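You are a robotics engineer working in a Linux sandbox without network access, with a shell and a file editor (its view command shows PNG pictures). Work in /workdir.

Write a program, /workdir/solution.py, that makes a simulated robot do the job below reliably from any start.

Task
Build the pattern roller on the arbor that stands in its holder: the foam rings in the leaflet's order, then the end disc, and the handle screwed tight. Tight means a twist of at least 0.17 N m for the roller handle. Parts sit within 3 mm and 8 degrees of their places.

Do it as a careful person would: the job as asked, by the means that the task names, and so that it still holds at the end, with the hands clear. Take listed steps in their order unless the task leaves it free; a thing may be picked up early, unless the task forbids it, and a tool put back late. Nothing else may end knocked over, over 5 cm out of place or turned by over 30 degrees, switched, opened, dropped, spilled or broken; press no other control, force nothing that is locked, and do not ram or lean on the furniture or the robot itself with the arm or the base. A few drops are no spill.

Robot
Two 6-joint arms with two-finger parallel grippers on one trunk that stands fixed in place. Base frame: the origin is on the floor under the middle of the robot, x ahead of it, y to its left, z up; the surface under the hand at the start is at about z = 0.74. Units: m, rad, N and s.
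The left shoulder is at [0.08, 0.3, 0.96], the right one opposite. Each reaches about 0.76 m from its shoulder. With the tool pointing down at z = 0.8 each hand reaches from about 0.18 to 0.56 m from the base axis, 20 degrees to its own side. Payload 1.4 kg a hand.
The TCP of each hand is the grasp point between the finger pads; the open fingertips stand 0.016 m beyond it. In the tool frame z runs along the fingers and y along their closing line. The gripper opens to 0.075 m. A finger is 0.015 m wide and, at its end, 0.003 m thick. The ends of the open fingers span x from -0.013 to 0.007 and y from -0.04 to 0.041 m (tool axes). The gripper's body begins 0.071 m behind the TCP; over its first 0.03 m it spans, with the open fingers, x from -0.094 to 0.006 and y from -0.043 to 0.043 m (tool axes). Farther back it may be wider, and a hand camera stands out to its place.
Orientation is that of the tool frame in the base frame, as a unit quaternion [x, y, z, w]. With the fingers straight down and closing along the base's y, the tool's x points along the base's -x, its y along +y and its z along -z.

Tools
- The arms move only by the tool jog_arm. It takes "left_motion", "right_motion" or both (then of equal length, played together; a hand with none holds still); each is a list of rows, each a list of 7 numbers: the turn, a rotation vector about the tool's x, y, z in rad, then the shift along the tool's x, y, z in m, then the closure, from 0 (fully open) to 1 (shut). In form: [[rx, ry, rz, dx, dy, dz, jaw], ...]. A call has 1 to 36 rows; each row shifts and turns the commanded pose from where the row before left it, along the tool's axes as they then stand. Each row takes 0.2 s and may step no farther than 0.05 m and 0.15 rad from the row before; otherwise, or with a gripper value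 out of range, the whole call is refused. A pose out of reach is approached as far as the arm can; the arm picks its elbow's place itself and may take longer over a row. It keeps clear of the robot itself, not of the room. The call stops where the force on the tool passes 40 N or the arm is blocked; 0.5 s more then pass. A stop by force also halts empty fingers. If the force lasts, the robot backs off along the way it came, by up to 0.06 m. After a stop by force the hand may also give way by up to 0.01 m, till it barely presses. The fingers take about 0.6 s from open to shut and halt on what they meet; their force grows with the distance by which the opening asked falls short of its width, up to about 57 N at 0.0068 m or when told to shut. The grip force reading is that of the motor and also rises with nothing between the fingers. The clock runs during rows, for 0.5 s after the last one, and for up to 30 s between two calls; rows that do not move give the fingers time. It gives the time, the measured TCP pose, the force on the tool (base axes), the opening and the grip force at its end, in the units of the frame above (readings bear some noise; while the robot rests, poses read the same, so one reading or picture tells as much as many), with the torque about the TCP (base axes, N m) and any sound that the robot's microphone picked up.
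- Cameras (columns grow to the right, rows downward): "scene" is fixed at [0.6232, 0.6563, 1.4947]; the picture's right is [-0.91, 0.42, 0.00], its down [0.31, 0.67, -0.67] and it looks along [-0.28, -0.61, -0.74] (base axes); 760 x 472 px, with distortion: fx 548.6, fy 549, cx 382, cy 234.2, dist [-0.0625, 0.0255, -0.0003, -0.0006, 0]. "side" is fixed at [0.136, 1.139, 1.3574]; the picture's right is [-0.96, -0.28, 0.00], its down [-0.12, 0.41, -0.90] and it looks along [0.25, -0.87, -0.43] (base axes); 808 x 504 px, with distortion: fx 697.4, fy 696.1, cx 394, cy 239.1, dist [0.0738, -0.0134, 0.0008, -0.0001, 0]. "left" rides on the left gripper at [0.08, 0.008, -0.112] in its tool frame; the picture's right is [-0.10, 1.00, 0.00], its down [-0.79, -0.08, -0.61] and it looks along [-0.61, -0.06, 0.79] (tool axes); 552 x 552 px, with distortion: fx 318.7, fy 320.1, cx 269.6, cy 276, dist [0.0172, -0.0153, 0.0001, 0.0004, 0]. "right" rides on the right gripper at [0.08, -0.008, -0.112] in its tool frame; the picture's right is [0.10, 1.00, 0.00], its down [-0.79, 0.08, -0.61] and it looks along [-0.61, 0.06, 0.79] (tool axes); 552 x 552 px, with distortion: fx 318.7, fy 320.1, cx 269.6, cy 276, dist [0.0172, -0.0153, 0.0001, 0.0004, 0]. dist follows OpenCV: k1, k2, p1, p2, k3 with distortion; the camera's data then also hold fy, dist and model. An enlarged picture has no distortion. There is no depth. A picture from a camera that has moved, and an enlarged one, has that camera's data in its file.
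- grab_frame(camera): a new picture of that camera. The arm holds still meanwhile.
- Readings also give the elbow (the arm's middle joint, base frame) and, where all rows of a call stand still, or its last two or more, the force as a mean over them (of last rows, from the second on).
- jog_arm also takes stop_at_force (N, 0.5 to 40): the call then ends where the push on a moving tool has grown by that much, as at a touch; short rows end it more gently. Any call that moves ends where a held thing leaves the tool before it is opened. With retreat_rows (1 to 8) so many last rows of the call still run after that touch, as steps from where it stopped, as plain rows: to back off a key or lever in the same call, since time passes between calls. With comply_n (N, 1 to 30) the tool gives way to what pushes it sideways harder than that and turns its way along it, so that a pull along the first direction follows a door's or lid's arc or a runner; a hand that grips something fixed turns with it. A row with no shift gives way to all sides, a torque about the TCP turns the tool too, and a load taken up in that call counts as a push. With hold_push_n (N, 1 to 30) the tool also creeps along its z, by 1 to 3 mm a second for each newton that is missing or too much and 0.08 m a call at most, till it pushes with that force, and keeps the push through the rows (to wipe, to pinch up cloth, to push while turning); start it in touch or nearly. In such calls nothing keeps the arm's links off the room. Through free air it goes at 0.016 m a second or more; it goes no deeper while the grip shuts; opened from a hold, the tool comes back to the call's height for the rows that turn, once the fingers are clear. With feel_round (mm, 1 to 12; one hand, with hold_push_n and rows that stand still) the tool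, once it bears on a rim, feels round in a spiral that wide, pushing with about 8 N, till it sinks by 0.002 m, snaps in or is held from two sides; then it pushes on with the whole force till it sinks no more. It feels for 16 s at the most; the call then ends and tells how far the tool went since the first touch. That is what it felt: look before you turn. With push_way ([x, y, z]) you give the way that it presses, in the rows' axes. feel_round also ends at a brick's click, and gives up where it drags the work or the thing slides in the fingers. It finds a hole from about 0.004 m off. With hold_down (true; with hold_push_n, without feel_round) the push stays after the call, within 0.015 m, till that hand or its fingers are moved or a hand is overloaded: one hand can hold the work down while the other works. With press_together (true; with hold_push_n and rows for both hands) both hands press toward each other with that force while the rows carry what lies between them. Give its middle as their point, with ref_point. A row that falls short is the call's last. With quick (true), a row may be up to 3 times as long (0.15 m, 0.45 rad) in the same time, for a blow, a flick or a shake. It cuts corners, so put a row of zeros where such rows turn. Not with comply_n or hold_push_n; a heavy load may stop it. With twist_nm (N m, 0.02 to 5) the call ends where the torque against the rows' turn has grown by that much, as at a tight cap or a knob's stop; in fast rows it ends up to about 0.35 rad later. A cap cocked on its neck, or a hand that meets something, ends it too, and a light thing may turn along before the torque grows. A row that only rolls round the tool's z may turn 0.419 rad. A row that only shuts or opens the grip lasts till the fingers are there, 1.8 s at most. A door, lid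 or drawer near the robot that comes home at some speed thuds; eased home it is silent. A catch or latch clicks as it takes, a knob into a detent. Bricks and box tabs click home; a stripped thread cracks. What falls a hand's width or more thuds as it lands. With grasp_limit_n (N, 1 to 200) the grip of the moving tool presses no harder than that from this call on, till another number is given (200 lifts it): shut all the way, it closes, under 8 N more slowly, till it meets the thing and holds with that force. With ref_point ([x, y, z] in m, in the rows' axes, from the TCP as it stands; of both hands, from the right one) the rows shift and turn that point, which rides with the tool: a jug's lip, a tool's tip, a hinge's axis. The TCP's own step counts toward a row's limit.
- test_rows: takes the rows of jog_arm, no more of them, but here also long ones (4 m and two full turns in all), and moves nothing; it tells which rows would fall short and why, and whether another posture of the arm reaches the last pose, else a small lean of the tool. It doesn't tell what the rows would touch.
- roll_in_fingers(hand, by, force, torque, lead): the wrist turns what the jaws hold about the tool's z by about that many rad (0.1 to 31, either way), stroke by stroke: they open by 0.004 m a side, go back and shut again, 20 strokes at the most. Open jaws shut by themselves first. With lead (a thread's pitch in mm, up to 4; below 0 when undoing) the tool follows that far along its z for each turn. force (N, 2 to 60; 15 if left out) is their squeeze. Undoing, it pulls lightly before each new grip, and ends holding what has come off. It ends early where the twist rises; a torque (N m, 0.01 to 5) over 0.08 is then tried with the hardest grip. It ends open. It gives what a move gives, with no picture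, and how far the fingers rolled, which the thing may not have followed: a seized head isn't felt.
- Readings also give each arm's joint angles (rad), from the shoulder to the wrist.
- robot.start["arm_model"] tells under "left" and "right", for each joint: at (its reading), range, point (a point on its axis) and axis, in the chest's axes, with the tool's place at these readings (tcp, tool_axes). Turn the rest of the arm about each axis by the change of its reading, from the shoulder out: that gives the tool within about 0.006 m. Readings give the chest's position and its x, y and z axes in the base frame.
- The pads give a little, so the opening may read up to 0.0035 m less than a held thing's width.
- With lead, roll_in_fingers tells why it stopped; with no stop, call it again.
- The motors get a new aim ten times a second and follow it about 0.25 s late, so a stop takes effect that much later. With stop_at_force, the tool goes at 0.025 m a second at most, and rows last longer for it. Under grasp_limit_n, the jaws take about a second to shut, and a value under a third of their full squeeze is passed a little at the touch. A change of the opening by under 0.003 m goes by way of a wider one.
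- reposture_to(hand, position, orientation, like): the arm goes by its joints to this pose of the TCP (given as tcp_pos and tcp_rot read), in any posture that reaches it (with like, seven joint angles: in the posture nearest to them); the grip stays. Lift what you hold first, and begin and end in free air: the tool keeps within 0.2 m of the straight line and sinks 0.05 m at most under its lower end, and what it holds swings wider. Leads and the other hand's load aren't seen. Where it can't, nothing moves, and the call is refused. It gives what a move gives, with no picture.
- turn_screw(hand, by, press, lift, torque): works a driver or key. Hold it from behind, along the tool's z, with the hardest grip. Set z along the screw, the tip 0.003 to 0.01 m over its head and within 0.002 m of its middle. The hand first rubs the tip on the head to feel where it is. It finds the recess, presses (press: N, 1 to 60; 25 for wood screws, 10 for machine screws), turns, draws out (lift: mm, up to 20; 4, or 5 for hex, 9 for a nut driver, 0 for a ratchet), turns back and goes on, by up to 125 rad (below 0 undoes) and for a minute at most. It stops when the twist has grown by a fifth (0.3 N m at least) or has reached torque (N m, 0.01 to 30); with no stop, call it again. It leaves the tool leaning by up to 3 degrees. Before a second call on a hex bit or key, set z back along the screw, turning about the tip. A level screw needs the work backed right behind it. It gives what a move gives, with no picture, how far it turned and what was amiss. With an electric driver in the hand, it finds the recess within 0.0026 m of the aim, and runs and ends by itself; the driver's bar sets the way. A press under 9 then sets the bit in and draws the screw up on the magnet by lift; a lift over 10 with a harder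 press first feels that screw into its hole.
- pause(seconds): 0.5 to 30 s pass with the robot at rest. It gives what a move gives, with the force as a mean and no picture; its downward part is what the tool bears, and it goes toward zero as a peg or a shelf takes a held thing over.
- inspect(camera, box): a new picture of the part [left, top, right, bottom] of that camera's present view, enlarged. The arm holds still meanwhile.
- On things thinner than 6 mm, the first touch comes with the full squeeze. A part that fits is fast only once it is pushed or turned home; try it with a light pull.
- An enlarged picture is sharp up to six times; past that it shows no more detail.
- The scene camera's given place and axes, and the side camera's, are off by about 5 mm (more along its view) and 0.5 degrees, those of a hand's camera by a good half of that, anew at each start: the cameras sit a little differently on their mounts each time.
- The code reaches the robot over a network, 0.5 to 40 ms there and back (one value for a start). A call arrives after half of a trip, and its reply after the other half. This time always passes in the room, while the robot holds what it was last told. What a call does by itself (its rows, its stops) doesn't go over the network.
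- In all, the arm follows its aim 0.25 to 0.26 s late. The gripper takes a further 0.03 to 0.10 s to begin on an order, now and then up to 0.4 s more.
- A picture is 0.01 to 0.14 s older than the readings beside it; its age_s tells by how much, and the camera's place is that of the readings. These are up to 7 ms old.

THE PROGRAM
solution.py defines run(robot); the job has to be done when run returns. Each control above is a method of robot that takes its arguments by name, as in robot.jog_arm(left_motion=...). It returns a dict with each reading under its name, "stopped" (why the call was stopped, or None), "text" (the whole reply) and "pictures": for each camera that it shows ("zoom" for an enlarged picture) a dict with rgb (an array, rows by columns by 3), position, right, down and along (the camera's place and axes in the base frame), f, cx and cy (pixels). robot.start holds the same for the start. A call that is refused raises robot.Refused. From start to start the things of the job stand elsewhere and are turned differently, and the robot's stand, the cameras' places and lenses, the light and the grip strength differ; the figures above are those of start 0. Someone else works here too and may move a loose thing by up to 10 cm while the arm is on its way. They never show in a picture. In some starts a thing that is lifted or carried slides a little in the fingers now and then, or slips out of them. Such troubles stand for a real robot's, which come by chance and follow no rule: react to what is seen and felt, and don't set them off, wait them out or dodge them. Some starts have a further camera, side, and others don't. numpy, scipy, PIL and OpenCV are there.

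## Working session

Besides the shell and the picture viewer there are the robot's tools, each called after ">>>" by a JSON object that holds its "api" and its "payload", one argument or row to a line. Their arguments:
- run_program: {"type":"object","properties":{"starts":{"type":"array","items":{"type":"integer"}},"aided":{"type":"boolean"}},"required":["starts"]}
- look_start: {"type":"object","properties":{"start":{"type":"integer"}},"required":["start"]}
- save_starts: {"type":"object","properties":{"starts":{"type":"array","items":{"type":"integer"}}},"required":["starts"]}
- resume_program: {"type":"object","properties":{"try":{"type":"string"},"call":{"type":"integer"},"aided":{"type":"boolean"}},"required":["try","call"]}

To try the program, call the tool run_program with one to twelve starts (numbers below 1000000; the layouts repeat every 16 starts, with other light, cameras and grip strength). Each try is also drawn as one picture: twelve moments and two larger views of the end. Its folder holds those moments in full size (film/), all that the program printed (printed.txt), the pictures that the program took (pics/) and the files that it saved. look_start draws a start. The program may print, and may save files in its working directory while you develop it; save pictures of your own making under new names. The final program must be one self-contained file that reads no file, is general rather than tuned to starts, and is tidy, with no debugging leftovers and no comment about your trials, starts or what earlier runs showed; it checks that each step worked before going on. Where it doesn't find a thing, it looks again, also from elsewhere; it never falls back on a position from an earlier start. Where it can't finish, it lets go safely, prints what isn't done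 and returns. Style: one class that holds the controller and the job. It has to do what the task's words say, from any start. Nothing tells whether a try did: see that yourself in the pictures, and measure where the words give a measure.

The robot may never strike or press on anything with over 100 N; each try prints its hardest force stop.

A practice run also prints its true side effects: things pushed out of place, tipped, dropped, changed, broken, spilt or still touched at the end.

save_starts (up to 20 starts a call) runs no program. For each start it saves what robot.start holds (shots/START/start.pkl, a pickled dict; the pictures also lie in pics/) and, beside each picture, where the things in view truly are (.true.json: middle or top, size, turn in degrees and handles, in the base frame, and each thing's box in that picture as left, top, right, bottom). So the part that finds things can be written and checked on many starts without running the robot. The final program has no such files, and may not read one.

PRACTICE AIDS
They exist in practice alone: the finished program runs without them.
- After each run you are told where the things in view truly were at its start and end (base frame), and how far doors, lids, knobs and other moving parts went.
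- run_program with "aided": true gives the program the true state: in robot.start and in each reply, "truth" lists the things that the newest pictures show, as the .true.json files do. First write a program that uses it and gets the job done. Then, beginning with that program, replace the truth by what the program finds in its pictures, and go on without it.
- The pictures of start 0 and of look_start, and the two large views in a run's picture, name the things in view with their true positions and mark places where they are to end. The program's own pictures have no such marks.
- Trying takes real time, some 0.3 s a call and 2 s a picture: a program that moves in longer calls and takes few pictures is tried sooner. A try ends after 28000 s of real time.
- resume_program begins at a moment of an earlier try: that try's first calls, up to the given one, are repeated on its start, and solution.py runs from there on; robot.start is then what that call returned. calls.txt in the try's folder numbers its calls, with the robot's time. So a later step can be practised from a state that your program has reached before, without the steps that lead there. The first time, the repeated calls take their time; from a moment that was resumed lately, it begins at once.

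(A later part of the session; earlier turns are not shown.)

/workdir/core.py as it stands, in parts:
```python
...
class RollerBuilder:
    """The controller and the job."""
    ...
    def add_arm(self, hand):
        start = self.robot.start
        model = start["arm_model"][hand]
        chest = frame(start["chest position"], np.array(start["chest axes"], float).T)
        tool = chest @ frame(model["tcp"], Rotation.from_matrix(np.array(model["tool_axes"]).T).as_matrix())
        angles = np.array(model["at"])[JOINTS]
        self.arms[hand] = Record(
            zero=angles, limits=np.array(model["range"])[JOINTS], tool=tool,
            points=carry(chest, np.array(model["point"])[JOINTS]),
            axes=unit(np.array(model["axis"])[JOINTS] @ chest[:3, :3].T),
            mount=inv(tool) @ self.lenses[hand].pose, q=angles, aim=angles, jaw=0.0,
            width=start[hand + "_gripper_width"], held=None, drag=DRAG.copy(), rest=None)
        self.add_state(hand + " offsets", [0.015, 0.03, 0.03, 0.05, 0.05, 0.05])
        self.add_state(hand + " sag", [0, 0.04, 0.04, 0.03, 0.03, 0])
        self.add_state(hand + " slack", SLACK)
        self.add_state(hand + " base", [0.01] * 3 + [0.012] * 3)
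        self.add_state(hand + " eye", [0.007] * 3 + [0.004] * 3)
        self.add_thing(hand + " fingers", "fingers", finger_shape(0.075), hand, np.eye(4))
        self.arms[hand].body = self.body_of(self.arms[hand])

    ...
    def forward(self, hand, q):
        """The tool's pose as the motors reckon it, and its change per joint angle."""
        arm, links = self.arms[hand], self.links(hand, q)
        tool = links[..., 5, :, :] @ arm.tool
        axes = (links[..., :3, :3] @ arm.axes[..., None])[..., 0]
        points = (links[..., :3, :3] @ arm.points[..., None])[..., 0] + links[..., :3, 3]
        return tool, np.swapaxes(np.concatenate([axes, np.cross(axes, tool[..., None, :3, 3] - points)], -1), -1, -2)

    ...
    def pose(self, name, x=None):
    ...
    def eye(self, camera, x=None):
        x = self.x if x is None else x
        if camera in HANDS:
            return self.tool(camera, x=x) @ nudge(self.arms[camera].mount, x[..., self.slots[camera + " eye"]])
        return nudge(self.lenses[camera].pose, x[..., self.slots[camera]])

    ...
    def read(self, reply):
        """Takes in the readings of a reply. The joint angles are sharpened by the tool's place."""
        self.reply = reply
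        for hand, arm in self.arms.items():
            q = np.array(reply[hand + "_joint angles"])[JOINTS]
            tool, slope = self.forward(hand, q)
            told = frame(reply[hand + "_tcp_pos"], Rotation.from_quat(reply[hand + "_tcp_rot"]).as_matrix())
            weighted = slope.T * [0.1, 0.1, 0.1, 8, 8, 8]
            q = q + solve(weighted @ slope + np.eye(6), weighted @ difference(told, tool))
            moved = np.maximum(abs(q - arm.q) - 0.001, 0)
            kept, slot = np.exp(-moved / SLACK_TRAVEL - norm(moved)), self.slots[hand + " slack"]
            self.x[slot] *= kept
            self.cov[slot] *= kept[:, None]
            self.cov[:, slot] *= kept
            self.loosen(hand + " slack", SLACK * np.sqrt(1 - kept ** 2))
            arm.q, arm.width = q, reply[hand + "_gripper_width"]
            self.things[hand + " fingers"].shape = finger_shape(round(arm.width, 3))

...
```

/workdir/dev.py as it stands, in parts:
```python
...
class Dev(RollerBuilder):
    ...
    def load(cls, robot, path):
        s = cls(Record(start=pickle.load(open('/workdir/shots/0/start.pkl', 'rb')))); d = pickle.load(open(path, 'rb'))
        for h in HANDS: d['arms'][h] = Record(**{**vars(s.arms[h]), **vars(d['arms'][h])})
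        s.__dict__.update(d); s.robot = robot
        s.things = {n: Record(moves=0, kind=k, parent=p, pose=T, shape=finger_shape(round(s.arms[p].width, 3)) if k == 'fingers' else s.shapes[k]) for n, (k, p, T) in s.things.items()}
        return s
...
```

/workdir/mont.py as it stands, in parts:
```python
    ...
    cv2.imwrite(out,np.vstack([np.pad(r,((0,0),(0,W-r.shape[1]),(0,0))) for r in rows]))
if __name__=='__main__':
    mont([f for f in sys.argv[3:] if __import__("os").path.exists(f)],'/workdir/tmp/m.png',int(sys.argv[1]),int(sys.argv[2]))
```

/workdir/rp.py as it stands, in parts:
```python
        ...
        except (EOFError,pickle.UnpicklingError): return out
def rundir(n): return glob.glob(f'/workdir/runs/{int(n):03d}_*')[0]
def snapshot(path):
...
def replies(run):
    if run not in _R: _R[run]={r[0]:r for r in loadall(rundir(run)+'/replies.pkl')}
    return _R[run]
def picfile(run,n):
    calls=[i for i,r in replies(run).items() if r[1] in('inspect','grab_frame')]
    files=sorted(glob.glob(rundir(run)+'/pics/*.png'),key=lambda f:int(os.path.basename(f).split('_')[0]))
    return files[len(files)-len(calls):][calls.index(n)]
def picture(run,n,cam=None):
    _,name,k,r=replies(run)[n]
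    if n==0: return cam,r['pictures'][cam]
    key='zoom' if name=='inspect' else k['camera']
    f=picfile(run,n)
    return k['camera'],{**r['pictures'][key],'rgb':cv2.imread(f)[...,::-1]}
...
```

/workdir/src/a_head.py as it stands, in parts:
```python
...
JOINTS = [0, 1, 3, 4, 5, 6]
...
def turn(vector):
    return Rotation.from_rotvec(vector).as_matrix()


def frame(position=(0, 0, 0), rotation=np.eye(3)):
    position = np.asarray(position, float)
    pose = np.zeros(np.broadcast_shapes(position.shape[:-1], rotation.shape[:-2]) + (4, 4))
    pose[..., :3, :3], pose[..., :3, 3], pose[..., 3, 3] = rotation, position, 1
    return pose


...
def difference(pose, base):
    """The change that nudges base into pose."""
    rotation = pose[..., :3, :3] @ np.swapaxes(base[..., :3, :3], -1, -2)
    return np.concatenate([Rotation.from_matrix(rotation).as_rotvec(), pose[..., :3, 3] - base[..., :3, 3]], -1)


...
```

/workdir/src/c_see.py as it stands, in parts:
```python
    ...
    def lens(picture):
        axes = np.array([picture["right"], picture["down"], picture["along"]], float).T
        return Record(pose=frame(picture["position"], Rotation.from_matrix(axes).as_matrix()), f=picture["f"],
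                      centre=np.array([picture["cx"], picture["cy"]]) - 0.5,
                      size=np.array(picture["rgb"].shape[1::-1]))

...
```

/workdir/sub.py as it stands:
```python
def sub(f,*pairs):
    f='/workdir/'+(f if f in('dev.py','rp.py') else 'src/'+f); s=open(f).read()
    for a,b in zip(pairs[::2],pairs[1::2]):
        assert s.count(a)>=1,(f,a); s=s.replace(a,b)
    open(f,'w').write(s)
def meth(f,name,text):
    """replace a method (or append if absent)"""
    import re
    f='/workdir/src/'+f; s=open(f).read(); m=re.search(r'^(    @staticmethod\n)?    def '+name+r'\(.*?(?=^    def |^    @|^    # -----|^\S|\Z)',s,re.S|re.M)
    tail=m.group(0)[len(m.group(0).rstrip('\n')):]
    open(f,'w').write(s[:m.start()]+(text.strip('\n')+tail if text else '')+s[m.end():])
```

```bash
cd /workdir && awk -F'[][]' '$2>=22 && $2<=58' runs/012_start13/log.txt | cut -c1-170
```

```text
[22]    travel right 1 err [ 1.2  4.7 -2.1  7.4 -0.1  1.7] [-1.9 -1.1 -2.3] mv [ 0.0  5.6  0.0 12.3 -4.6  0.0]
[23]    travel right 1 err [ 0.2  2.1  2.2  1.6  0.6 -1.8] [-0.9 -1.0 -1.9] mv [ 0.0 -3.7  0.0 -5.5  4.5  0.0]
[24]    travel right 1 err [-0.5  3.0 -0.2  3.1  0.1 -0.1] [-0.6 -1.1 -1.8] mv [ 0.0 -3.2  0.0 -3.2  0.0  0.0]
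[25]    travel right 1 err [ 1.5  0.1  0.2 -2.2  3.0  1.9] [-0.1  0.5 -0.2] mv [ -5.0   0.0   0.0  -6.6 -19.2   0.0]
[27]    travel right 4 err [ -0.3  19.3 -17.5  10.0   0.3   0.0] [-0.1 -0.4 -5.7] mv 
[28]    obs right dotted ring 2: True m0.87 c1.00 o0.0 s1.00
[28] >> mount right t=90.5 real=76 cpu=21
[28] >> bring right t=90.5 real=76 cpu=21
[29]    travel right 2 err [-0.2  3.2  5.9 -8.6 -4.3 -3.7] [ 0.6  0.8 -2.9] mv 
[29] moved rel [ 0.1 -0.1  0.3] [  0.8  -0.5 227.4] F [-1.2, -0.6, -1.0] [0.01, 0.02, -0.01] w 0.0464 16.1
[30]    obs right dotted ring 2: True m0.77 c0.99 o0.2 s1.00
[30]    obs right arbor: True m0.53 c1.00 o4.3 s0.69
[30] seen  rel [-0.2 -0.3  0.2] [  1.5  -1.8 227.4] F [-1.2, -0.6, -1.0] [0.01, 0.02, -0.01] w 0.0464 16.1
[31]    travel right 1 err [-0.9  8.8 -0.5  2.0 -4.7 -2.6] [-0.3 -0.0 -5.0] mv 
[32]    travel right 1 err [ 0.2  8.0  0.5  1.9  5.1 -0.3] [ 0.0 -0.8 -4.9] mv [ 0.0 -8.5  0.0 -2.6  1.9  2.3]
[33]    travel right 1 err [-0.4 -4.2 -0.4 -2.0  2.7 -0.0] [ 0.7 -0.4  2.7] mv [ 0.0 -8.3  0.0 -2.3 -4.5  0.0]
[33] >> line_up right 0.182 3.141592653589793 (0.025, 0.0013, 0.0025) t=101.7 real=87 cpu=21
[34]    travel right 3 err [-0.8  2.5 -1.2  3.1  0.6 -0.7] [-0.1 -0.7 -1.3] mv 
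[35]    travel right 1 err [-1.3  1.7 -0.2  3.5  0.7  0.0] [-0.2 -1.1 -1.3] mv [ 0.0 -1.8  0.0 -3.7 -2.9  0.0]
[36]    travel right 1 err [ 0.5  1.3 -0.3  0.1  3.4  0.1] [ 0.2 -0.2 -0.6] mv [ 0.0 -1.6  0.0 -3.2 -4.5  0.0]
[36] moved rel [-0.3 -0.3  0.0] [ -0.2  -0.5 185.5] F [-2.0, -0.9, -1.6] [-0.02, -0.01, -0.01] w 0.0464 16.0
[37]    obs right dotted ring 2: True m0.78 c1.00 o0.2 s0.91
[37]    obs right arbor: True m0.53 c1.00 o2.6 s0.26
[37] seen  rel [-0.4 -0.4  0.2] [ -0.7   0.9 186.6] F [-2.0, -0.9, -1.6] [-0.02, -0.01, -0.01] w 0.0464 16.0
[38]    travel right 1 err [-0.3 -9.0 -9.3  1.1 -0.4 -0.8] [1.9 1.0 8.4] mv [ 0.0 29.9  0.0  0.0  0.0  0.0]
[39]    obs right dotted ring 2: True m0.76 c1.00 o0.1 s0.91
[40]    travel right 1 err [-0.3 -0.9 -8.6  4.4 -0.7 -1.0] [0.8 0.4 3.2] mv [  0.0 -15.9   0.0   0.0   0.0   0.0]
[40] moved rel [-0.8 -0.7 -0.0] [  0.3  -0.5 190.3] F [3.5, 1.1, 0.5] [-0.07, 0.06, 0.0] w 0.0464 16.3
[41]    obs right dotted ring 2: True m0.80 c1.00 o0.1 s0.96
[41]    obs right arbor: True m0.66 c1.00 o3.9 s0.32
[41] seen  rel [-0.5 -0.4  0.1] [  0.5  -1.0 189.7] F [3.5, 1.1, 0.5] [-0.07, 0.06, 0.0] w 0.0464 16.3
[41] >> line_up right 0.182 3.141592653589793 (0.025, 0.0013, 0.0025) t=111.8 real=97 cpu=22
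[42]    travel right 1 err [  0.6   4.2 -10.2   3.3  -0.8  -0.8] [1.0 1.1 1.1] mv [0.0 5.8 0.0 2.2 0.0 0.0]
[43]    travel right 1 err [-0.3  1.2  2.1  0.8 -1.7  0.1] [-0.6 -0.2 -1.6] mv [0.0 0.0 0.0 6.2 1.7 0.0]
[43] moved rel [0.2 0.0 0.1] [ -0.0   0.3 184.8] F [-5.8, -3.5, -3.5] [0.08, -0.04, 0.01] w 0.0464 16.4
[44]    obs right dotted ring 2: True m0.77 c0.97 o0.0 s0.91
[44]    obs right arbor: True m0.51 c1.00 o7.6 s0.25
[44] seen  rel [ 0.1 -0.0  0.1] [ -0.7   1.2 185.9] F [-5.8, -3.5, -3.5] [0.08, -0.04, 0.01] w 0.0464 16.4
[45]    travel right 1 err [-0.6  3.3 -8.4  5.2 -1.5 -1.0] [0.6 0.2 0.7] mv [ 0.0  1.6  0.0 -8.4  0.0  0.0]
[45] moved rel [-0.2 -0.3  0.2] [  0.5  -1.0 186.8] F [1.5, 0.6, 0.3] [0.01, -0.02, 0.01] w 0.0464 16.3
[46]    obs right dotted ring 2: True m0.77 c1.00 o0.0 s0.92
[46]    obs right arbor: True m0.59 c1.00 o4.1 s0.28
[46] seen  rel [-0.0 -0.1  0.2] [ -0.1   0.1 186.2] F [1.5, 0.6, 0.3] [0.01, -0.02, 0.01] w 0.0464 16.3
[47]    travel right 1 err [ 0.0 -8.8 -9.6  3.0 -1.1 -1.1] [1.4 1.1 8.1] mv [ 0.0 29.2  0.0  0.0  0.0  0.0]
[48]    obs right dotted ring 2: True m0.76 c1.00 o0.1 s0.91
[49]    travel right 1 err [ 0.2 -0.9 -8.8  4.3 -1.0 -1.2] [0.7 0.7 3.3] mv [  0.0 -16.6   0.0   0.0   0.0   0.0]
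[49] moved rel [-0.9 -0.6  0.1] [  0.6   0.1 190.5] F [5.7, 3.9, 2.1] [-0.03, 0.05, 0.04] w 0.0464 15.8
[50]    obs right dotted ring 2: True m0.80 c1.00 o0.0 s0.96
[50]    obs right arbor: True m0.66 c1.00 o3.9 s0.33
[50] seen  rel [-0.6 -0.4 -0.0] [  0.3  -0.6 190.2] F [5.7, 3.9, 2.1] [-0.03, 0.05, 0.04] w 0.0464 15.8
[50] >> line_up right 0.182 3.141592653589793 (0.025, 0.0013, 0.0025) t=121.5 real=109 cpu=22
[51]    travel right 1 err [ -0.7  -0.0 -12.6   0.0  -0.0  -1.4] [2.5 1.0 4.8] mv [ 0.0  8.0  0.0 -3.5 -5.6  0.0]
[52]    travel right 1 err [  0.6  -5.2   0.3 -11.7   0.3  -0.1] [1.9 1.5 4.3] mv [ 0.0  5.5  0.0 11.8 -2.4  0.0]
[53]    travel right 1 err [-0.7  3.5 -1.8  3.5 -1.4 -0.1] [-0.3 -0.3 -1.7] mv [ 0.0  5.1  0.0 11.3  1.6  0.0]
[53] moved rel [ 0.3 -0.2  0.3] [  1.1  -0.1 184.5] F [-3.9, -3.7, -2.8] [0.04, 0.0, 0.02] w 0.0464 16.2
[54]    obs right dotted ring 2: True m0.79 c1.00 o0.0 s0.92
[54]    obs right arbor: True m0.55 c1.00 o6.3 s0.25
[54] seen  rel [ 0.2 -0.3  0.2] [  0.5   1.1 185.4] F [-3.9, -3.7, -2.8] [0.04, 0.0, 0.02] w 0.0464 16.2
[55]    travel right 1 err [-0.6  5.1 -9.8  6.7 -1.9 -1.3] [0.6 0.2 0.0] mv [ 0.0  0.0  0.0 -7.8  0.0  0.0]
[55] moved rel [-0.1 -0.5  0.3] [  1.7  -0.9 186.4] F [2.5, 1.9, 0.8] [-0.05, 0.0, 0.01] w 0.0464 16.7
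[56]    obs right dotted ring 2: True m0.79 c1.00 o0.0 s0.91
[56]    obs right arbor: True m0.52 c1.00 o6.0 s0.27
[56] seen  rel [-0.2 -0.6  0.3] [  0.8   0.6 186.2] F [2.5, 1.9, 0.8] [-0.05, 0.0, 0.01] w 0.0464 16.7
[57]    travel right 1 err [ -1.2 -10.1  -9.1   2.6  -1.4  -0.8] [1.8 0.5 8.7] mv [ 0.0 29.1  0.0  0.0  0.0  0.0]
[58]    obs right dotted ring 2: True m0.77 c1.00 o0.6 s0.91
```

```bash
cd /workdir && python3 - <<'E'
from sub import *
sub('rp.py',"def rundir(n): return glob.glob(f'/workdir/runs/{int(n):03d}_*')[0]","def rundir(n): return glob.glob(f'/workdir/runs/{int(n):03d}_*')[0] if not isinstance(n,tuple) else f'/workdir/runs/{n[0]:03d}_start{n[1]}'")
E
cat > t_drag.py <<'E'
from rp import *
def track(run,hand):
    R=replies(run); b=RollerBuilder(Record(start=R[0][3])); arm=b.arms[hand]; aim=arm.q.copy(); P=b.forward(hand,aim)[0]; out=[]
    for n in sorted(R)[1:]:
        _,name,k,r=R[n]
        if name!='jog_arm' or isinstance(r,str): continue
        q0=arm.q.copy(); b.read(r)
        if hand+'_motion' not in k: continue
        aims=[aim]
        for row in k[hand+'_motion']:
            P=P@frame(row[3:6],turn(row[:3]))
            for _ in range(4):
                T,J=b.forward(hand,aim); aim=aim+solve(J.T@J+1e-9*np.eye(6),J.T@difference(P,T))
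            aims.append(aim)
        if r['stopped']: aim=arm.q.copy(); P=b.forward(hand,aim)[0]
        out.append(Record(n=n,q0=q0,q=arm.q.copy(),aims=np.array(aims),r=r,J=b.forward(hand,arm.q)[1]))
    return out
if __name__=='__main__':
    run=(int(sys.argv[1]),int(sys.argv[2])); hand=sys.argv[3]
    np.set_printoptions(precision=0,formatter={'float':lambda x:'%5.0f'%x})
    for c in track(run,hand):
        if int(sys.argv[4])<=c.n<=int(sys.argv[5]): print(c.n,'mv',(c.q-c.q0)*1e3,'lead',(c.aims[-2]-c.q)*1e3,'end',(c.aims[-1]-c.q)*1e3)
E
python3 t_drag.py 12 13 right 0 60; python3 - <<'E'
from rp import *
for run in ((12,13),(12,1)):
  for f in sorted(glob.glob(rundir(run)+'/snap/*_mount.pkl')):
    d=pickle.load(open(f,'rb')); print(f[-20:],*[a.drag.ravel()*1e3 for a in d['arms'].values()])
E
```

```text
1 mv [-1549  -336   429  -478    -9  -434] lead [   -8   -19    16   -26   -14   -13] end [   -2     8    -2    -5    -3    -0]
9 mv [ 1676   324  -332  -159    45   -26] lead [    8    19   -24   -17    13   -16] end [    2    -6    -6     4     1    -4]
11 mv [  160   700  -909   422   309   703] lead [   10    29   -22    23    18    19] end [    3     3    -3     2     6     5]
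13 mv [ -419  -303   628  -417  -775 -1443] lead [   -9   -35    16   -23   -17   -23] end [   -2    -9    -3    -2    -4    -8]
15 mv [-1414  -719   614   148   418   764] lead [  -13   -20    15    23    14    17] end [   -5     7    -4     2     1     1]
16 mv [ 1950  1206 -1000  -204  -591 -1014] lead [    3   -59     7   -11   -11   -12] end [    3    25   -35   -25   -11   -12]
17 mv [   -1    75   -50   -17     0     2] lead [    4    34   -27   -21   -11   -14] end [   -4     8    -8     0     2     2]
19 mv [   -7    61    52  -105    -0     0] lead [   -7    29    14   -25    -1     0] end [   -0     2    -5    -3    -2     1]
21 mv [    1    35    -0   -51    -0     0] lead [    7    29   -12   -21   -17    18] end [   -0     1     7     1    -3     3]
22 mv [    1    10    -2    20    -5     2] lead [   -2    24    -0    14   -13    -2] end [   -2    -4    -0    -8     0    -2]
23 mv [    0    -2     2    -4     5    -2] lead [   -1   -29    -4   -24    13     1] end [   -1    -2    -4    -3    -0     1]
24 mv [   -0    -0    -0    -0     0    -0] lead [   -0   -30    -2   -26     0    -1] end [   -0    -3    -2    -5     0    -1]
25 mv [   -3     0     0    -9   -16     2] lead [  -10    -1    -3   -22   -16    -2] end [   -2    -1    -3    -0    -3    -2]
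26 mv [    0     1    -1     0    -0    -2] lead [   -2    -2    -1    -0    -3    -1] end [   -2    -2    -1    -0    -3    -1]
27 mv [   -0   -68   -89   170     0    -0] lead [   -0   -48    -2    10    -1    -1] end [   -0   -20    15   -12    -1    -1]
29 mv [ -294  -338    -7    -9   632   969] lead [   -9    24   -21   -14    18    19] end [   -1    -7    -6     5     4     3]
31 mv [    0   -13    80   -51     2     1] lead [   -0   -43    16   -23    18    18] end [    0   -13    -0    -4     4     2]
32 mv [    0    -0     1    -1     7     2] lead [   -1   -45    -1   -23    11    16] end [   -1   -14    -1    -4    -4     0]
33 mv [   -0   -12    -0    -4    -2    -0] lead [   -0   -38    -0   -20   -17     0] end [   -0    -4    -0    -1    -2     0]
34 mv [    0   -11   152  -140     0     0] lead [    8   -43    17   -25    -0     0] end [    0   -10     1    -6    -1     1]
35 mv [   -1    -0    -0    -0    -2     0] lead [    1   -42    -0   -26   -16     0] end [    1    -9    -0    -7    -1     0]
36 mv [    0    -0    -0    -3    -1     0] lead [   -1   -43     0   -25   -19    -0] end [   -1    -9     0    -4    -4    -0]
38 mv [   -0    16     0    -4     0    -0] lead [   -0    35     9    -5    -0     1] end [   -0     1     9    -5    -0     1]
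40 mv [    0   -23     2    -1     0     0] lead [   -0   -41     8    -9    -0     1] end [   -0    -7     8    -9    -0     1]
42 mv [    1     3     1    -0    -0    -0] lead [   -1    22    10    12    -0     1] end [   -1   -12    10    -7    -0     1]
43 mv [   -0     1     2     7     0     0] lead [   -0   -10    -2    14    16    -0] end [   -0   -10    -2    -6     1    -0]
45 mv [    0    -0    -0    -7    -0    -0] lead [   -0    21     8   -30     1     1] end [   -0   -12     8   -10     1     1]
47 mv [    1    14     0    -2     0     0] lead [   -1    33     9    -9     1     1] end [   -1    -0     9    -9     1     1]
49 mv [    0   -22     1    -2     0    -0] lead [   -1   -41     8   -10     0     1] end [   -1    -8     8   -10     0     1]
51 mv [   -0     0     2   -10    -4     0] lead [   -0    24    12   -26   -16     1] end [   -0    -9    12    -6    -1     1]
52 mv [    1     0     0     0    -2    -0] lead [   -1    29    -1    27   -16     0] end [   -1    -4    -1     6    -1     0]
53 mv [   -1     9    -2    15     0    -0] lead [   -0    23     1    19    17     0] end [   -0   -11     1    -6     1     0]
55 mv [    0    -1     2    -7    -0     0] lead [   -0   -13    10   -33     2     1] end [   -0   -13    10    -9     2     1]
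57 mv [   -1    13    -0    -1    -0     0] lead [    1    36     9    -6     1     1] end [    1     2     9    -6     1     1]
59 mv [   -0   -20     1    -1    -0    -0] lead [    0   -42     7    -6     2     1] end [    0    -8     7    -6     2     1]
/snap/0028_mount.pkl [  8.2  23.1  18.0  18.4  13.6  15.7  -6.3 -29.8 -18.4 -24.6 -13.2 -14.9] [  7.5  26.9  15.3  16.6  13.8  15.3  -8.9 -34.8 -14.7 -23.6 -14.3 -16.6]
/snap/0134_mount.pkl [  8.2  23.1  18.0  18.4  13.6  15.7  -6.3 -29.8 -18.4 -24.6 -13.2 -14.9] [  8.2  21.6   9.8  28.8  15.3  15.9  -9.8 -33.8 -23.5 -20.3 -18.1 -17.3]
/snap/0269_mount.pkl [  8.2  23.1  18.0  18.4  13.6  15.7  -6.3 -29.8 -18.4 -24.6 -13.2 -14.9] [  8.7  23.9   7.7  29.4  14.8  17.6 -10.7 -30.0 -30.9 -18.6 -19.9 -18.7]
/snap/0395_mount.pkl [  8.2  23.1  18.0  18.4  13.6  15.7  -6.3 -29.8 -18.4 -24.6 -13.2 -14.9] [ 10.5  24.6   5.8  28.5  16.0  17.2 -12.2 -26.7 -29.2 -17.6 -15.8 -17.0]
/snap/0517_mount.pkl [  8.2  23.1  18.0  18.4  13.6  15.7  -6.3 -29.8 -18.4 -24.6 -13.2 -14.9] [  9.1  25.3   3.0  31.1  12.6  16.4 -13.2 -29.2 -31.2 -15.6 -21.5 -18.3]
/snap/0595_mount.pkl [  8.2  23.1  18.0  18.4  13.6  15.7  -6.3 -29.8 -18.4 -24.6 -13.2 -14.9] [  9.1  27.3   4.8  30.8   9.2  15.1 -15.6 -37.8 -29.7 -16.5 -21.6 -20.2]
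/snap/0659_mount.pkl [  8.2  23.1  18.0  18.4  13.6  15.7  -6.3 -29.8 -18.4 -24.6 -13.2 -14.9] [  9.1  23.3   3.7  33.1   9.8  12.3 -17.1 -33.4 -33.5 -15.8 -22.4 -20.5]
/snap/0741_mount.pkl [  7.6  32.4  13.1  18.4  12.6  15.7  -8.1 -39.8 -19.8 -19.0 -15.0 -16.4] [  9.1  33.5   4.1  31.8   7.8  15.7 -15.5 -28.5 -33.6 -13.8 -19.5 -19.9]
/snap/0024_mount.pkl [  5.8  23.6  15.5  23.4  16.0  13.0  -7.7 -28.0 -20.9 -25.8 -21.4 -14.1] [  8.9  26.5  15.8  18.9  17.7  12.9 -10.2 -26.0 -21.1 -18.3 -15.2 -12.4]
/snap/0044_mount.pkl [  6.3  29.8  13.9  23.4  21.1  13.0  -7.7 -33.8 -23.4 -23.1 -21.8 -16.5] [  8.9  26.5  15.8  18.9  17.7  12.9 -10.2 -26.0 -21.1 -18.3 -15.2 -12.4]
/snap/0064_mount.pkl [  6.3  24.4  17.4  23.8  21.1  13.0  -9.2 -31.8 -23.3 -27.4 -23.5 -17.0] [  8.9  26.5  15.8  18.9  17.7  12.9 -10.2 -26.0 -21.1 -18.3 -15.2 -12.4]
/snap/0091_mount.pkl [  9.6  16.1  14.2  21.8  22.4  18.1  -7.8 -24.5 -22.2 -23.3 -23.1 -11.2] [  8.9  26.5  15.8  18.9  17.7  12.9 -10.2 -26.0 -21.1 -18.3 -15.2 -12.4]
/snap/0121_mount.pkl [ 10.0  32.0  13.9  22.9  29.8  18.1  -8.7 -36.0 -24.7 -24.9 -21.6 -11.4] [  8.9  26.5  15.8  18.9  17.7  12.9 -10.2 -26.0 -21.1 -18.3 -15.2 -12.4]
/snap/0142_mount.pkl [ 11.2  26.8  18.5  22.2  28.8  18.4  -8.2 -33.8 -23.3 -27.7 -19.4 -11.3] [  8.9  26.5  15.8  18.9  17.7  12.9 -10.2 -26.0 -21.1 -18.3 -15.2 -12.4]
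/snap/0162_mount.pkl [ 10.5  25.3  16.5  21.1  28.1  19.0  -8.2 -31.9 -24.5 -28.9 -19.0 -11.3] [  8.9  26.5  15.8  18.9  17.7  12.9 -10.2 -26.0 -21.1 -18.3 -15.2 -12.4]
/snap/0180_mount.pkl [ 10.5  21.2  20.7  20.1  27.5  19.4  -7.9 -35.2 -19.8 -28.6 -19.0 -11.3] [  8.9  26.5  15.8  18.9  17.7  12.9 -10.2 -26.0 -21.1 -18.3 -15.2 -12.4]
```

```bash
cd /workdir && python3 - <<'E'
from rp import *
np.set_printoptions(precision=2)
for run in ((12,13),(12,1),9):
    R=replies(run); st=R[0][3]
    h='right' if run==(12,13) else 'left'
    print(st['arm_model'][h]); print(st[h+'_tcp_pos'],st[h+'_tcp_rot'],st[h+'_joint angles'],st['chest position'],st['chest axes'],{k:v for k,v in st['pictures'][h].items() if k!='rgb'})
    b=RollerBuilder(Record(start=st)); arm=b.arms[h]
    for n in range(0,34):
        _,name,k,r=R[n]
        if name in('jog_arm','start'):
            q=np.array(r[h+'_joint angles'])[JOINTS]; told=frame(r[h + "_tcp_pos"], Rotation.from_quat(r[h + "_tcp_rot"]).as_matrix())
            d=difference(told,b.forward(h,q)[0])*1e3
        if name in('inspect','grab_frame') and k['camera']==h or n==0:
            p=r['pictures'][h if name!='inspect' else 'zoom']; print(n,'told-model',d,'cam-told',difference(b.lens(p).pose@inv(arm.mount),told)*1e3)
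E
```

```text
{'at': [0.45099, 0.12427, 0.0, 1.52071, 1.48266, 1.58197, 0.43424], 'range': [[-2.58309, 3.01942], [-1.53589, 2.05949], [0.0, 0.0], [0.03491, 3.05433], [-1.53589, 1.53589], [0.03491, 3.10669], [-2.05949, 2.05949]], 'point': [[0.06, -0.3, -0.0409], [0.078, -0.2913, 0.0], [0.078, -0.2913, 0.0], [0.1074, -0.277, 0.262], [0.3313, -0.1686, 0.3036], [0.3678, -0.1509, 0.2302], [0.3329, -0.1683, 0.1944]], 'axis': [[0.0, 0.0, 1.0], [-0.4358, 0.9, 0.0], [0.0, 0.0, 0.0], [-0.4358, 0.9, 0.0], [-0.4358, 0.9, 0.0], [-0.9, -0.4358, -0.0139], [0.0174, -0.004, -0.9998]], 'slides': [False, False, False, False, False, False, False], 'tcp': [0.2912, -0.1696, 0.0626], 'tool_axes': [[-0.9997, -0.0167, -0.0173], [-0.0166, 0.9999, -0.0043], [0.0174, -0.004, -0.9998]]}
[0.2913, -0.1694, 1.0225] [-0.009, 1.0, -0.002, 0.009] [0.45, 0.124, 0.0, 1.52, 1.484, 1.581, 0.435] [0.0, 0.0, 0.9599] [[1.0, 0.0004, 0.0], [-0.0004, 1.0, 0.0], [0.0, 0.0, 1.0]] {'position': array([ 0.21, -0.18,  1.13]), 'right': array([-0.11,  0.99, -0.00]), 'down': array([0.78, 0.09, 0.62]), 'along': array([ 0.62,  0.07, -0.78]), 'f': 318.7, 'cx': 269.6, 'cy': 276.0, 'fy': 320.1, 'dist': array([ 0.02, -0.02,  0.00,  0.00,  0.00]), 'model': 'radial', 'age_s': 0.015}
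0 told-model [-0.58 -1.39  2.69  0.15  0.22 -0.28] cam-told [-0.14  0.64 -0.95 -0.03 -0.08  0.00]Traceback (most recent call last):
  File "<stdin>", line 14, in <module>
  File "/workdir/core.py", line 360, in lens
    size=np.array(picture["rgb"].shape[1::-1]))
                  ~~~~~~~^^^^^^^
KeyError: 'rgb'
```

```bash
cd /workdir && cat > /tmp/t.py <<'E'
from rp import *
np.set_printoptions(precision=2)
for run in ((12,13),(12,1),9):
    R=replies(run); st=R[0][3]
    h='right' if run==(12,13) else 'left'
    print(run,{k:np.array(v).tolist() for k,v in st['pictures'][h].items() if k in('position','right')})
    b=RollerBuilder(Record(start=st)); arm=b.arms[h]
    for n in range(0,44):
        _,name,k,r=R[n]
        if name in('jog_arm','start'):
            q=np.array(r[h+'_joint angles'])[JOINTS]; told=frame(r[h + "_tcp_pos"], Rotation.from_quat(r[h + "_tcp_rot"]).as_matrix())
            d=difference(told,b.forward(h,q)[0])*1e3
        if name in('inspect','grab_frame') and k['camera']==h or n==0:
            p={**r['pictures'][h if name!='inspect' else 'zoom'],'rgb':np.zeros((2,2,3))}; print(n,'told-model',d,'cam-told',difference(b.lens(p).pose@inv(arm.mount),told)*1e3,'cam-model',difference(b.lens(p).pose@inv(arm.mount),b.forward(h,q)[0])*1e3)
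E
PYTHONPATH=. python3 /tmp/t.py
```

```text
Traceback (most recent call last):
  File "/tmp/t.py", line 1, in <module>
    from rp import *
  File "/workdir/rp.py", line 2, in <module>
    import pickle,sys,glob,os,json,numpy as np,cv2
ModuleNotFoundError: No module named 'cv2'
```

```bash
cd /workdir && python3 - < /tmp/t.py
```

```text
(12, 13) {'position': [0.2092, -0.1787, 1.132], 'right': [-0.1125, 0.9936, -0.0049]}
0 told-model [-0.58 -1.39  2.69  0.15  0.22 -0.28] cam-told [-0.14  0.64 -0.95 -0.03 -0.08  0.00] cam-model [-0.73 -0.74  1.74  0.12  0.14 -0.28]
10 told-model [-0.03 -0.63 -1.25 -0.08 -0.32 -0.03] cam-told [-0.42 -0.49  0.89 -0.40 -0.23  0.27] cam-model [-0.45 -1.12 -0.37 -0.49 -0.54  0.23]
12 told-model [ 0.98 -1.15 -1.13 -0.07 -0.06  0.22] cam-told [-1.83  1.54 -0.33 -0.35 -0.30 -0.12] cam-model [-0.85  0.38 -1.46 -0.42 -0.36  0.10]
14 told-model [ 1.03 -1.43  0.20 -0.09 -0.14  0.38] cam-told [-0.31 -0.51 -1.03 -0.64 -0.36 -0.02] cam-model [ 0.72 -1.94 -0.83 -0.73 -0.50  0.36]
18 told-model [ 1.01 -1.11 -1.43  0.49 -0.12  0.31] cam-told [ 2.97 -0.45  0.33 -0.78 -0.79  0.15] cam-model [ 3.99 -1.56 -1.10 -0.29 -0.90  0.46]
20 told-model [ 0.97 -0.56 -1.17  0.18 -0.09  0.52] cam-told [ 1.90 -0.08 -0.50 -0.79 -0.90  0.35] cam-model [ 2.87 -0.65 -1.66 -0.61 -0.99  0.87]
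28 told-model [-0.58 -0.04 -0.12 -0.09 -0.02 -0.17] cam-told [ 3.73 -0.70 -0.25 -0.61 -0.81  0.19] cam-model [ 3.15 -0.74 -0.37 -0.70 -0.83  0.02]
30 told-model [-0.90  0.64 -1.30 -0.05 -0.45 -0.08] cam-told [ 0.17 -1.17 -1.34 -0.61 -0.40  0.11] cam-model [-0.72 -0.53 -2.64 -0.66 -0.85  0.03]
37 told-model [ 1.13  0.82 -0.54 -0.03  0.05  0.04] cam-told [-0.58 -1.37 -0.15 -0.78 -0.45 -0.05] cam-model [ 0.55 -0.55 -0.69 -0.81 -0.40 -0.01]
39 told-model [ 0.15 -0.28 -0.44 -0.19 -0.24  0.25] cam-told [ 0.21 -0.30 -0.27 -0.89 -0.15 -0.16] cam-model [ 0.36 -0.58 -0.72 -1.07 -0.39  0.08]
41 told-model [ 0.51  0.24 -1.07  0.07 -0.62 -0.04] cam-told [-0.18 -0.64  0.08 -1.10 -0.03 -0.04] cam-model [ 0.33 -0.40 -0.99 -1.03 -0.65 -0.08]
(12, 1) {'position': [0.2013, 0.2858, 1.1327], 'right': [0.1066, 0.9941, -0.0214]}
0 told-model [ 1.80 -0.13  0.16 -0.45 -0.19  0.33] cam-told [-1.35 -0.11 -1.06  0.20  0.20  0.00] cam-model [ 0.45 -0.24 -0.89 -0.25  0.01  0.33]
3 told-model [-0.13  0.49  1.09  0.01 -0.17 -0.32] cam-told [ 0.75 -0.07 -0.85 -0.30  0.12 -0.15] cam-model [ 0.62  0.42  0.24 -0.29 -0.05 -0.47]
5 told-model [ 1.42  0.90  0.42 -0.23 -0.34 -0.10] cam-told [ 0.65 -0.14 -0.43  0.41  0.35 -0.39] cam-model [ 2.07  0.76 -0.01  0.18  0.01 -0.49]
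7 told-model [ 2.13  0.70  0.06  0.15  0.10 -0.58] cam-told [-1.86 -1.08 -0.26 -0.42 -0.08 -0.14] cam-model [ 0.27 -0.39 -0.20 -0.26  0.03 -0.72]
18 told-model [-0.51  1.19 -0.83 -0.17  0.07  0.03] cam-told [ 2.00 -0.82  0.25 -0.10  0.19 -0.24] cam-model [ 1.49  0.37 -0.58 -0.27  0.26 -0.22]
20 told-model [-0.36  0.13 -1.75 -0.25 -0.65  0.18] cam-told [ 0.76 -0.95  1.16  0.14  0.52 -0.13] cam-model [ 0.40 -0.82 -0.59 -0.11 -0.13  0.05]
24 told-model [ 1.18 -1.27  0.83  0.09  0.13 -0.19] cam-told [ 0.74  1.16 -0.19  0.24  0.52 -0.23] cam-model [ 1.92 -0.12  0.64  0.33  0.65 -0.43]
26 told-model [-2.39 -0.25  0.05  0.18 -0.26  0.17] cam-told [ 2.34  0.30 -1.10 -0.25  0.04 -0.18] cam-model [-0.05  0.06 -1.05 -0.08 -0.21 -0.02]
29 told-model [ 0.76  0.36 -1.66 -0.16 -0.65 -0.58] cam-told [ 0.58  0.64  0.14  0.32  0.43 -0.36] cam-model [ 1.33  1.00 -1.53  0.16 -0.22 -0.93]
31 told-model [-1.88 -2.11 -0.83  0.14 -0.24  0.30] cam-told [ 2.59  0.64  0.40  0.32  0.25 -0.11] cam-model [ 0.71 -1.47 -0.43  0.46  0.01  0.20]
35 told-model [ 2.10  2.63  0.81 -0.31 -0.41 -0.47] cam-told [-0.48 -0.92 -0.35  0.24  0.50 -0.13] cam-model [ 1.62  1.72  0.46 -0.07  0.09 -0.59]
37 told-model [-1.02 -2.77  2.52  0.34 -0.77  0.32] cam-told [ 0.90  0.98 -1.60  0.57  0.68 -0.46] cam-model [-0.12 -1.80  0.91  0.91 -0.08 -0.14]
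39 told-model [ 0.54 -0.01 -0.71  0.22 -0.33  0.32] cam-told [ 0.87 -0.54  0.99  0.23  0.54 -0.38] cam-model [ 1.41 -0.55  0.28  0.45  0.21 -0.05]
9 {'position': [0.2458, 0.3073, 1.1338], 'right': [0.1051, 0.9944, -0.0157]}
0 told-model [-0.17 -1.46 -0.06 -0.07 -0.19  0.33] cam-told [ 0.25 -0.06 -1.45  0.10 -0.10 -0.10] cam-model [ 0.09 -1.53 -1.51  0.03 -0.29  0.23]
3 told-model [ 0.65 -0.15 -1.33  0.64 -0.12  0.02] cam-told [-0.24 -1.60  1.30 -0.45  0.33 -0.18] cam-model [ 0.40 -1.75 -0.03  0.18  0.20 -0.16]
5 told-model [-0.43  1.92  1.83 -0.23  0.02 -0.11] cam-told [ 0.75 -1.01 -0.61 -0.40  0.65  0.20] cam-model [ 0.32  0.91  1.23 -0.63  0.67  0.09]
7 told-model [-1.86 -0.75 -0.24  0.43 -0.04  0.52] cam-told [ 1.27 -0.70  0.29  0.08  0.02 -0.28] cam-model [-0.59 -1.44  0.05  0.50 -0.02  0.24]
17 told-model [ 0.08 -1.76  1.80  0.38  0.42 -0.09] cam-told [ 0.18  1.12  0.01 -0.32 -0.02 -0.03] cam-model [ 0.26 -0.64  1.81  0.07  0.40 -0.12]
19 told-model [ 1.08  0.10  1.39 -0.01  0.02  0.25] cam-told [-1.07 -0.19 -0.92 -0.42  0.33  0.01] cam-model [ 0.01 -0.09  0.47 -0.43  0.35  0.26]
31 told-model [-0.39  0.95 -3.19 -0.34  0.09 -0.48] cam-told [ 1.06 -0.10  2.40  0.01  0.49  0.17] cam-model [ 0.67  0.84 -0.78 -0.33  0.58 -0.30]
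33 told-model [-1.42 -0.12  1.05  0.26  0.34  0.17] cam-told [ 0.63 -0.13  0.38  0.01  0.36 -0.01] cam-model [-0.79 -0.25  1.44  0.27  0.70  0.16]
41 told-model [ 0.11  1.21  1.55 -0.03  0.06  0.31] cam-told [-1.09 -0.79 -0.97 -0.50  0.35 -0.11] cam-model [-0.98  0.42  0.58 -0.53  0.42  0.21]
```

```bash
cd /workdir && python3 t_drag.py 12 1 left 60 135
```

```text
61 mv [    0    68    25   -96    -1     0] lead [    7    24    15   -27   -22    -2] end [   -1    -5    -6    -1    -0    -2]
62 mv [   -0    -0    -0    -0     0    -0] lead [   -0    -5    -5    -1    -0    -2] end [   -0    -5    -5    -1    -0    -2]
63 mv [    2  -208   -72   274     1    -0] lead [   -3   -27   -23    23    -2    -2] end [   -3     2    -3    -2    -2    -2]
65 mv [  261   195  -976   785   -33   -59] lead [    7    30   -29   -22   -18   -14] end [   -0     2    -9     3     4     1]
67 mv [   -3    -2    56   -53    -0    -4] lead [    0   -31    20   -27    -0   -19] end [    0    -2    -1    -2    -1    -4]
68 mv [    1    -5   130  -134    -0    -3] lead [    6   -33    21   -30    -1   -16] end [   -1    -4    -0    -6    -1    -1]
70 mv [   -1    49    -0    -2     0    -0] lead [   -1    18    -3     1    -1    -3] end [   -1   -11    -3     1    -1    -3]
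72 mv [    0    -4   148  -183    -3    -7] lead [   -3   -30    17   -28   -23   -14] end [   -2    -0    -4    -3    -1     1]
73 mv [    0    -0     0     0    -0     0] lead [   -2    -0    -4    -3    -1     1] end [   -2    -0    -4    -3    -1     1]
74 mv [   -1   -38  -326   365     0    -2] lead [   -1    25   -25    25    -2    -0] end [   -1    -4    -3    -1    -2    -0]
76 mv [ -468  -398  1161  -513  -325  -988] lead [   -8   -22    14   -20   -22   -18] end [   -0     6    -8     6     0    -2]
78 mv [   -7   169    68  -210     5   -14] lead [   -2    16     9   -24    23    -7] end [    5   -11   -11     1     1     8]
80 mv [   -0  -216  -114   327     0    -1] lead [    8   -24   -21    19     1    15] end [    1     2    -1    -6     2     2]
81 mv [ -576  -107  -544   404   369  1127] lead [   -4     9   -19    20   -18    20] end [   -4     9   -19    20   -18    20]
82 mv [    1    -1     1    -1     1    -2] lead [   -6    11   -20    21   -20    22] end [    2   -14    -0    -3     2     8]
84 mv [  471   136   599  -410   365  1330] lead [   12    11    16   -25    26    25] end [    5   -12    -3    -2     4    10]
86 mv [    9   136    76  -215    -5    14] lead [   11    15    12   -22   -27    18] end [    3    -7    -6     1    -5     1]
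88 mv [   -2    84    25  -108   -14   -12] lead [   -3    16    14   -22   -22    -4] end [    5    -6    -5     1     0    12]
89 mv [    1    -1    -0    -1    -0     1] lead [    5    -5    -4     3     1    11] end [    5    -5    -4     3     1    11]
90 mv [   -3  -245  -102   340     0     0] lead [    3   -18   -21    22    -1     3] end [    4     3    -3    -1    -1     3]
92 mv [  584   542 -1363   575  -393 -1479] lead [    7    33   -31   -18   -21   -12] end [   -2    13   -13     4     2     2]
94 mv [   -4     0    64   -56     2    -5] lead [   -9    26    15   -25    28   -11] end [   -1     3    -5    -3     5     3]
95 mv [    1     0     0    -2     5     0] lead [   -0    28    -5   -24    28     3] end [   -0     4    -5    -1     5     3]
96 mv [   -1    -4   144  -140    -1     2] lead [   -9   -32    17   -26     3     2] end [   -0    -8    -2    -3     3     1]
97 mv [    1    -0    -0    -0     2     0] lead [   -1   -33    -5    -1    27     3] end [   -1    -7    -5    -1     3     3]
98 mv [    0    -2     0     0    -0    -0] lead [    0   -35    -5    -1    31     3] end [    0    -6    -5    -1     6     3]
99 mv [   -1    -1    -0    -0     4     0] lead [    2   -35    -5    -1    30     3] end [    2    -6    -5    -1     4     3]
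101 mv [    0    24    -0    -0    -0    -0] lead [    0    38    -4    -1     3     3] end [    0     9    -4    -1     3     3]
103 mv [    1   -33     0    -1    -0     0] lead [   -1   -29    -6     0     3     2] end [   -1    -0    -6     0     3     2]
105 mv [   -1     0     0     3    -9    -4] lead [    1    30    -5    22   -19   -13] end [    1     1    -5    -1     7     2]
107 mv [   -1    50    -0     0    -0     0] lead [    2    24    -6    -1     5     4] end [    2    -7    -6    -1     5     4]
109 mv [    1   -14   164  -188     5    -3] lead [    9   -33    18   -28    27   -12] end [    0    -3    -2    -5     1     3]
110 mv [   -0     0    -0    -0     0     0] lead [    1    -3    -2    -5     1     3] end [    1    -3    -2    -5     1     3]
111 mv [   -2   -11  -367   378    -2    -2] lead [    2    28   -20    17     6     5] end [    2    -3     0    -6     6     5]
113 mv [ -365    36   193 -1293  -481   -10] lead [  -16    12   -18   -69   -43   -13] end [    8    30   -27   -10     4   -15]
114 mv [  306   372  -187   761   429   -49] lead [   12    37   -23    26    31   -11] end [    3     7    -4     4     6     4]
116 mv [    7    66    60  -109     9     5] lead [   10    36    11   -21    26    14] end [    0     4    -9     2     0    -0]
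118 mv [   -1    43    12   -46    -7    -3] lead [   -9    32    14   -30   -21   -11] end [    0    -1    -5    -7     5     4]
119 mv [    0    -0     1    -0    -0     0] lead [    0    -0    -5    -7     5     4] end [    0    -0    -5    -7     5     4]
120 mv [    1   -82   -71   167     0    -2] lead [   -0   -44   -28    24     4     5] end [   -0   -12    -9     1     4     5]
122 mv [  -19  -483    89   499  -210  -501] lead [  -17    19   -17   -17    12    16] end [    6    27   -26   -26    29    18]
123 mv [   16     9    -9   -14    16    -0] lead [   14    27   -26   -22    31    19] end [    4    -7    -6     2     5     5]
125 mv [   -4   -12    58   -52   -14    -9] lead [   -7   -29    10   -22   -18   -11] end [    3     4   -10     2     8     4]
126 mv [    3    -7   127  -129     9     2] lead [   10   -31    17   -30    26    17] end [    1     1    -1    -7     1     3]
127 mv [   -0     8    -1    -0    -5    -2] lead [    2    28    -5    -1   -17     5] end [    2    -4    -5    -1     7     5]
129 mv [   -1    31    -3    -0     1     0] lead [    3    38    -5    -1     6     4] end [    3     6    -5    -1     6     4]
131 mv [    9    23   116  -142    18     2] lead [   11    24    19   -30    30    18] end [    1    -7    -1    -6     6     4]
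132 mv [   -2    -0    -0    -0    -2    -0] lead [    3    -7    -1    -6     8     4] end [    3    -7    -1    -6     8     4]
133 mv [   -1   -18  -335   358     0    -2] lead [    2    28   -26    20     4     6] end [    2    -3    -6    -4     4     5]
135 mv [ -292    52   618  -802   189   506] lead [   -6    28   -20   -25    27    18] end [    3    -4     0    -2     3     4]
```

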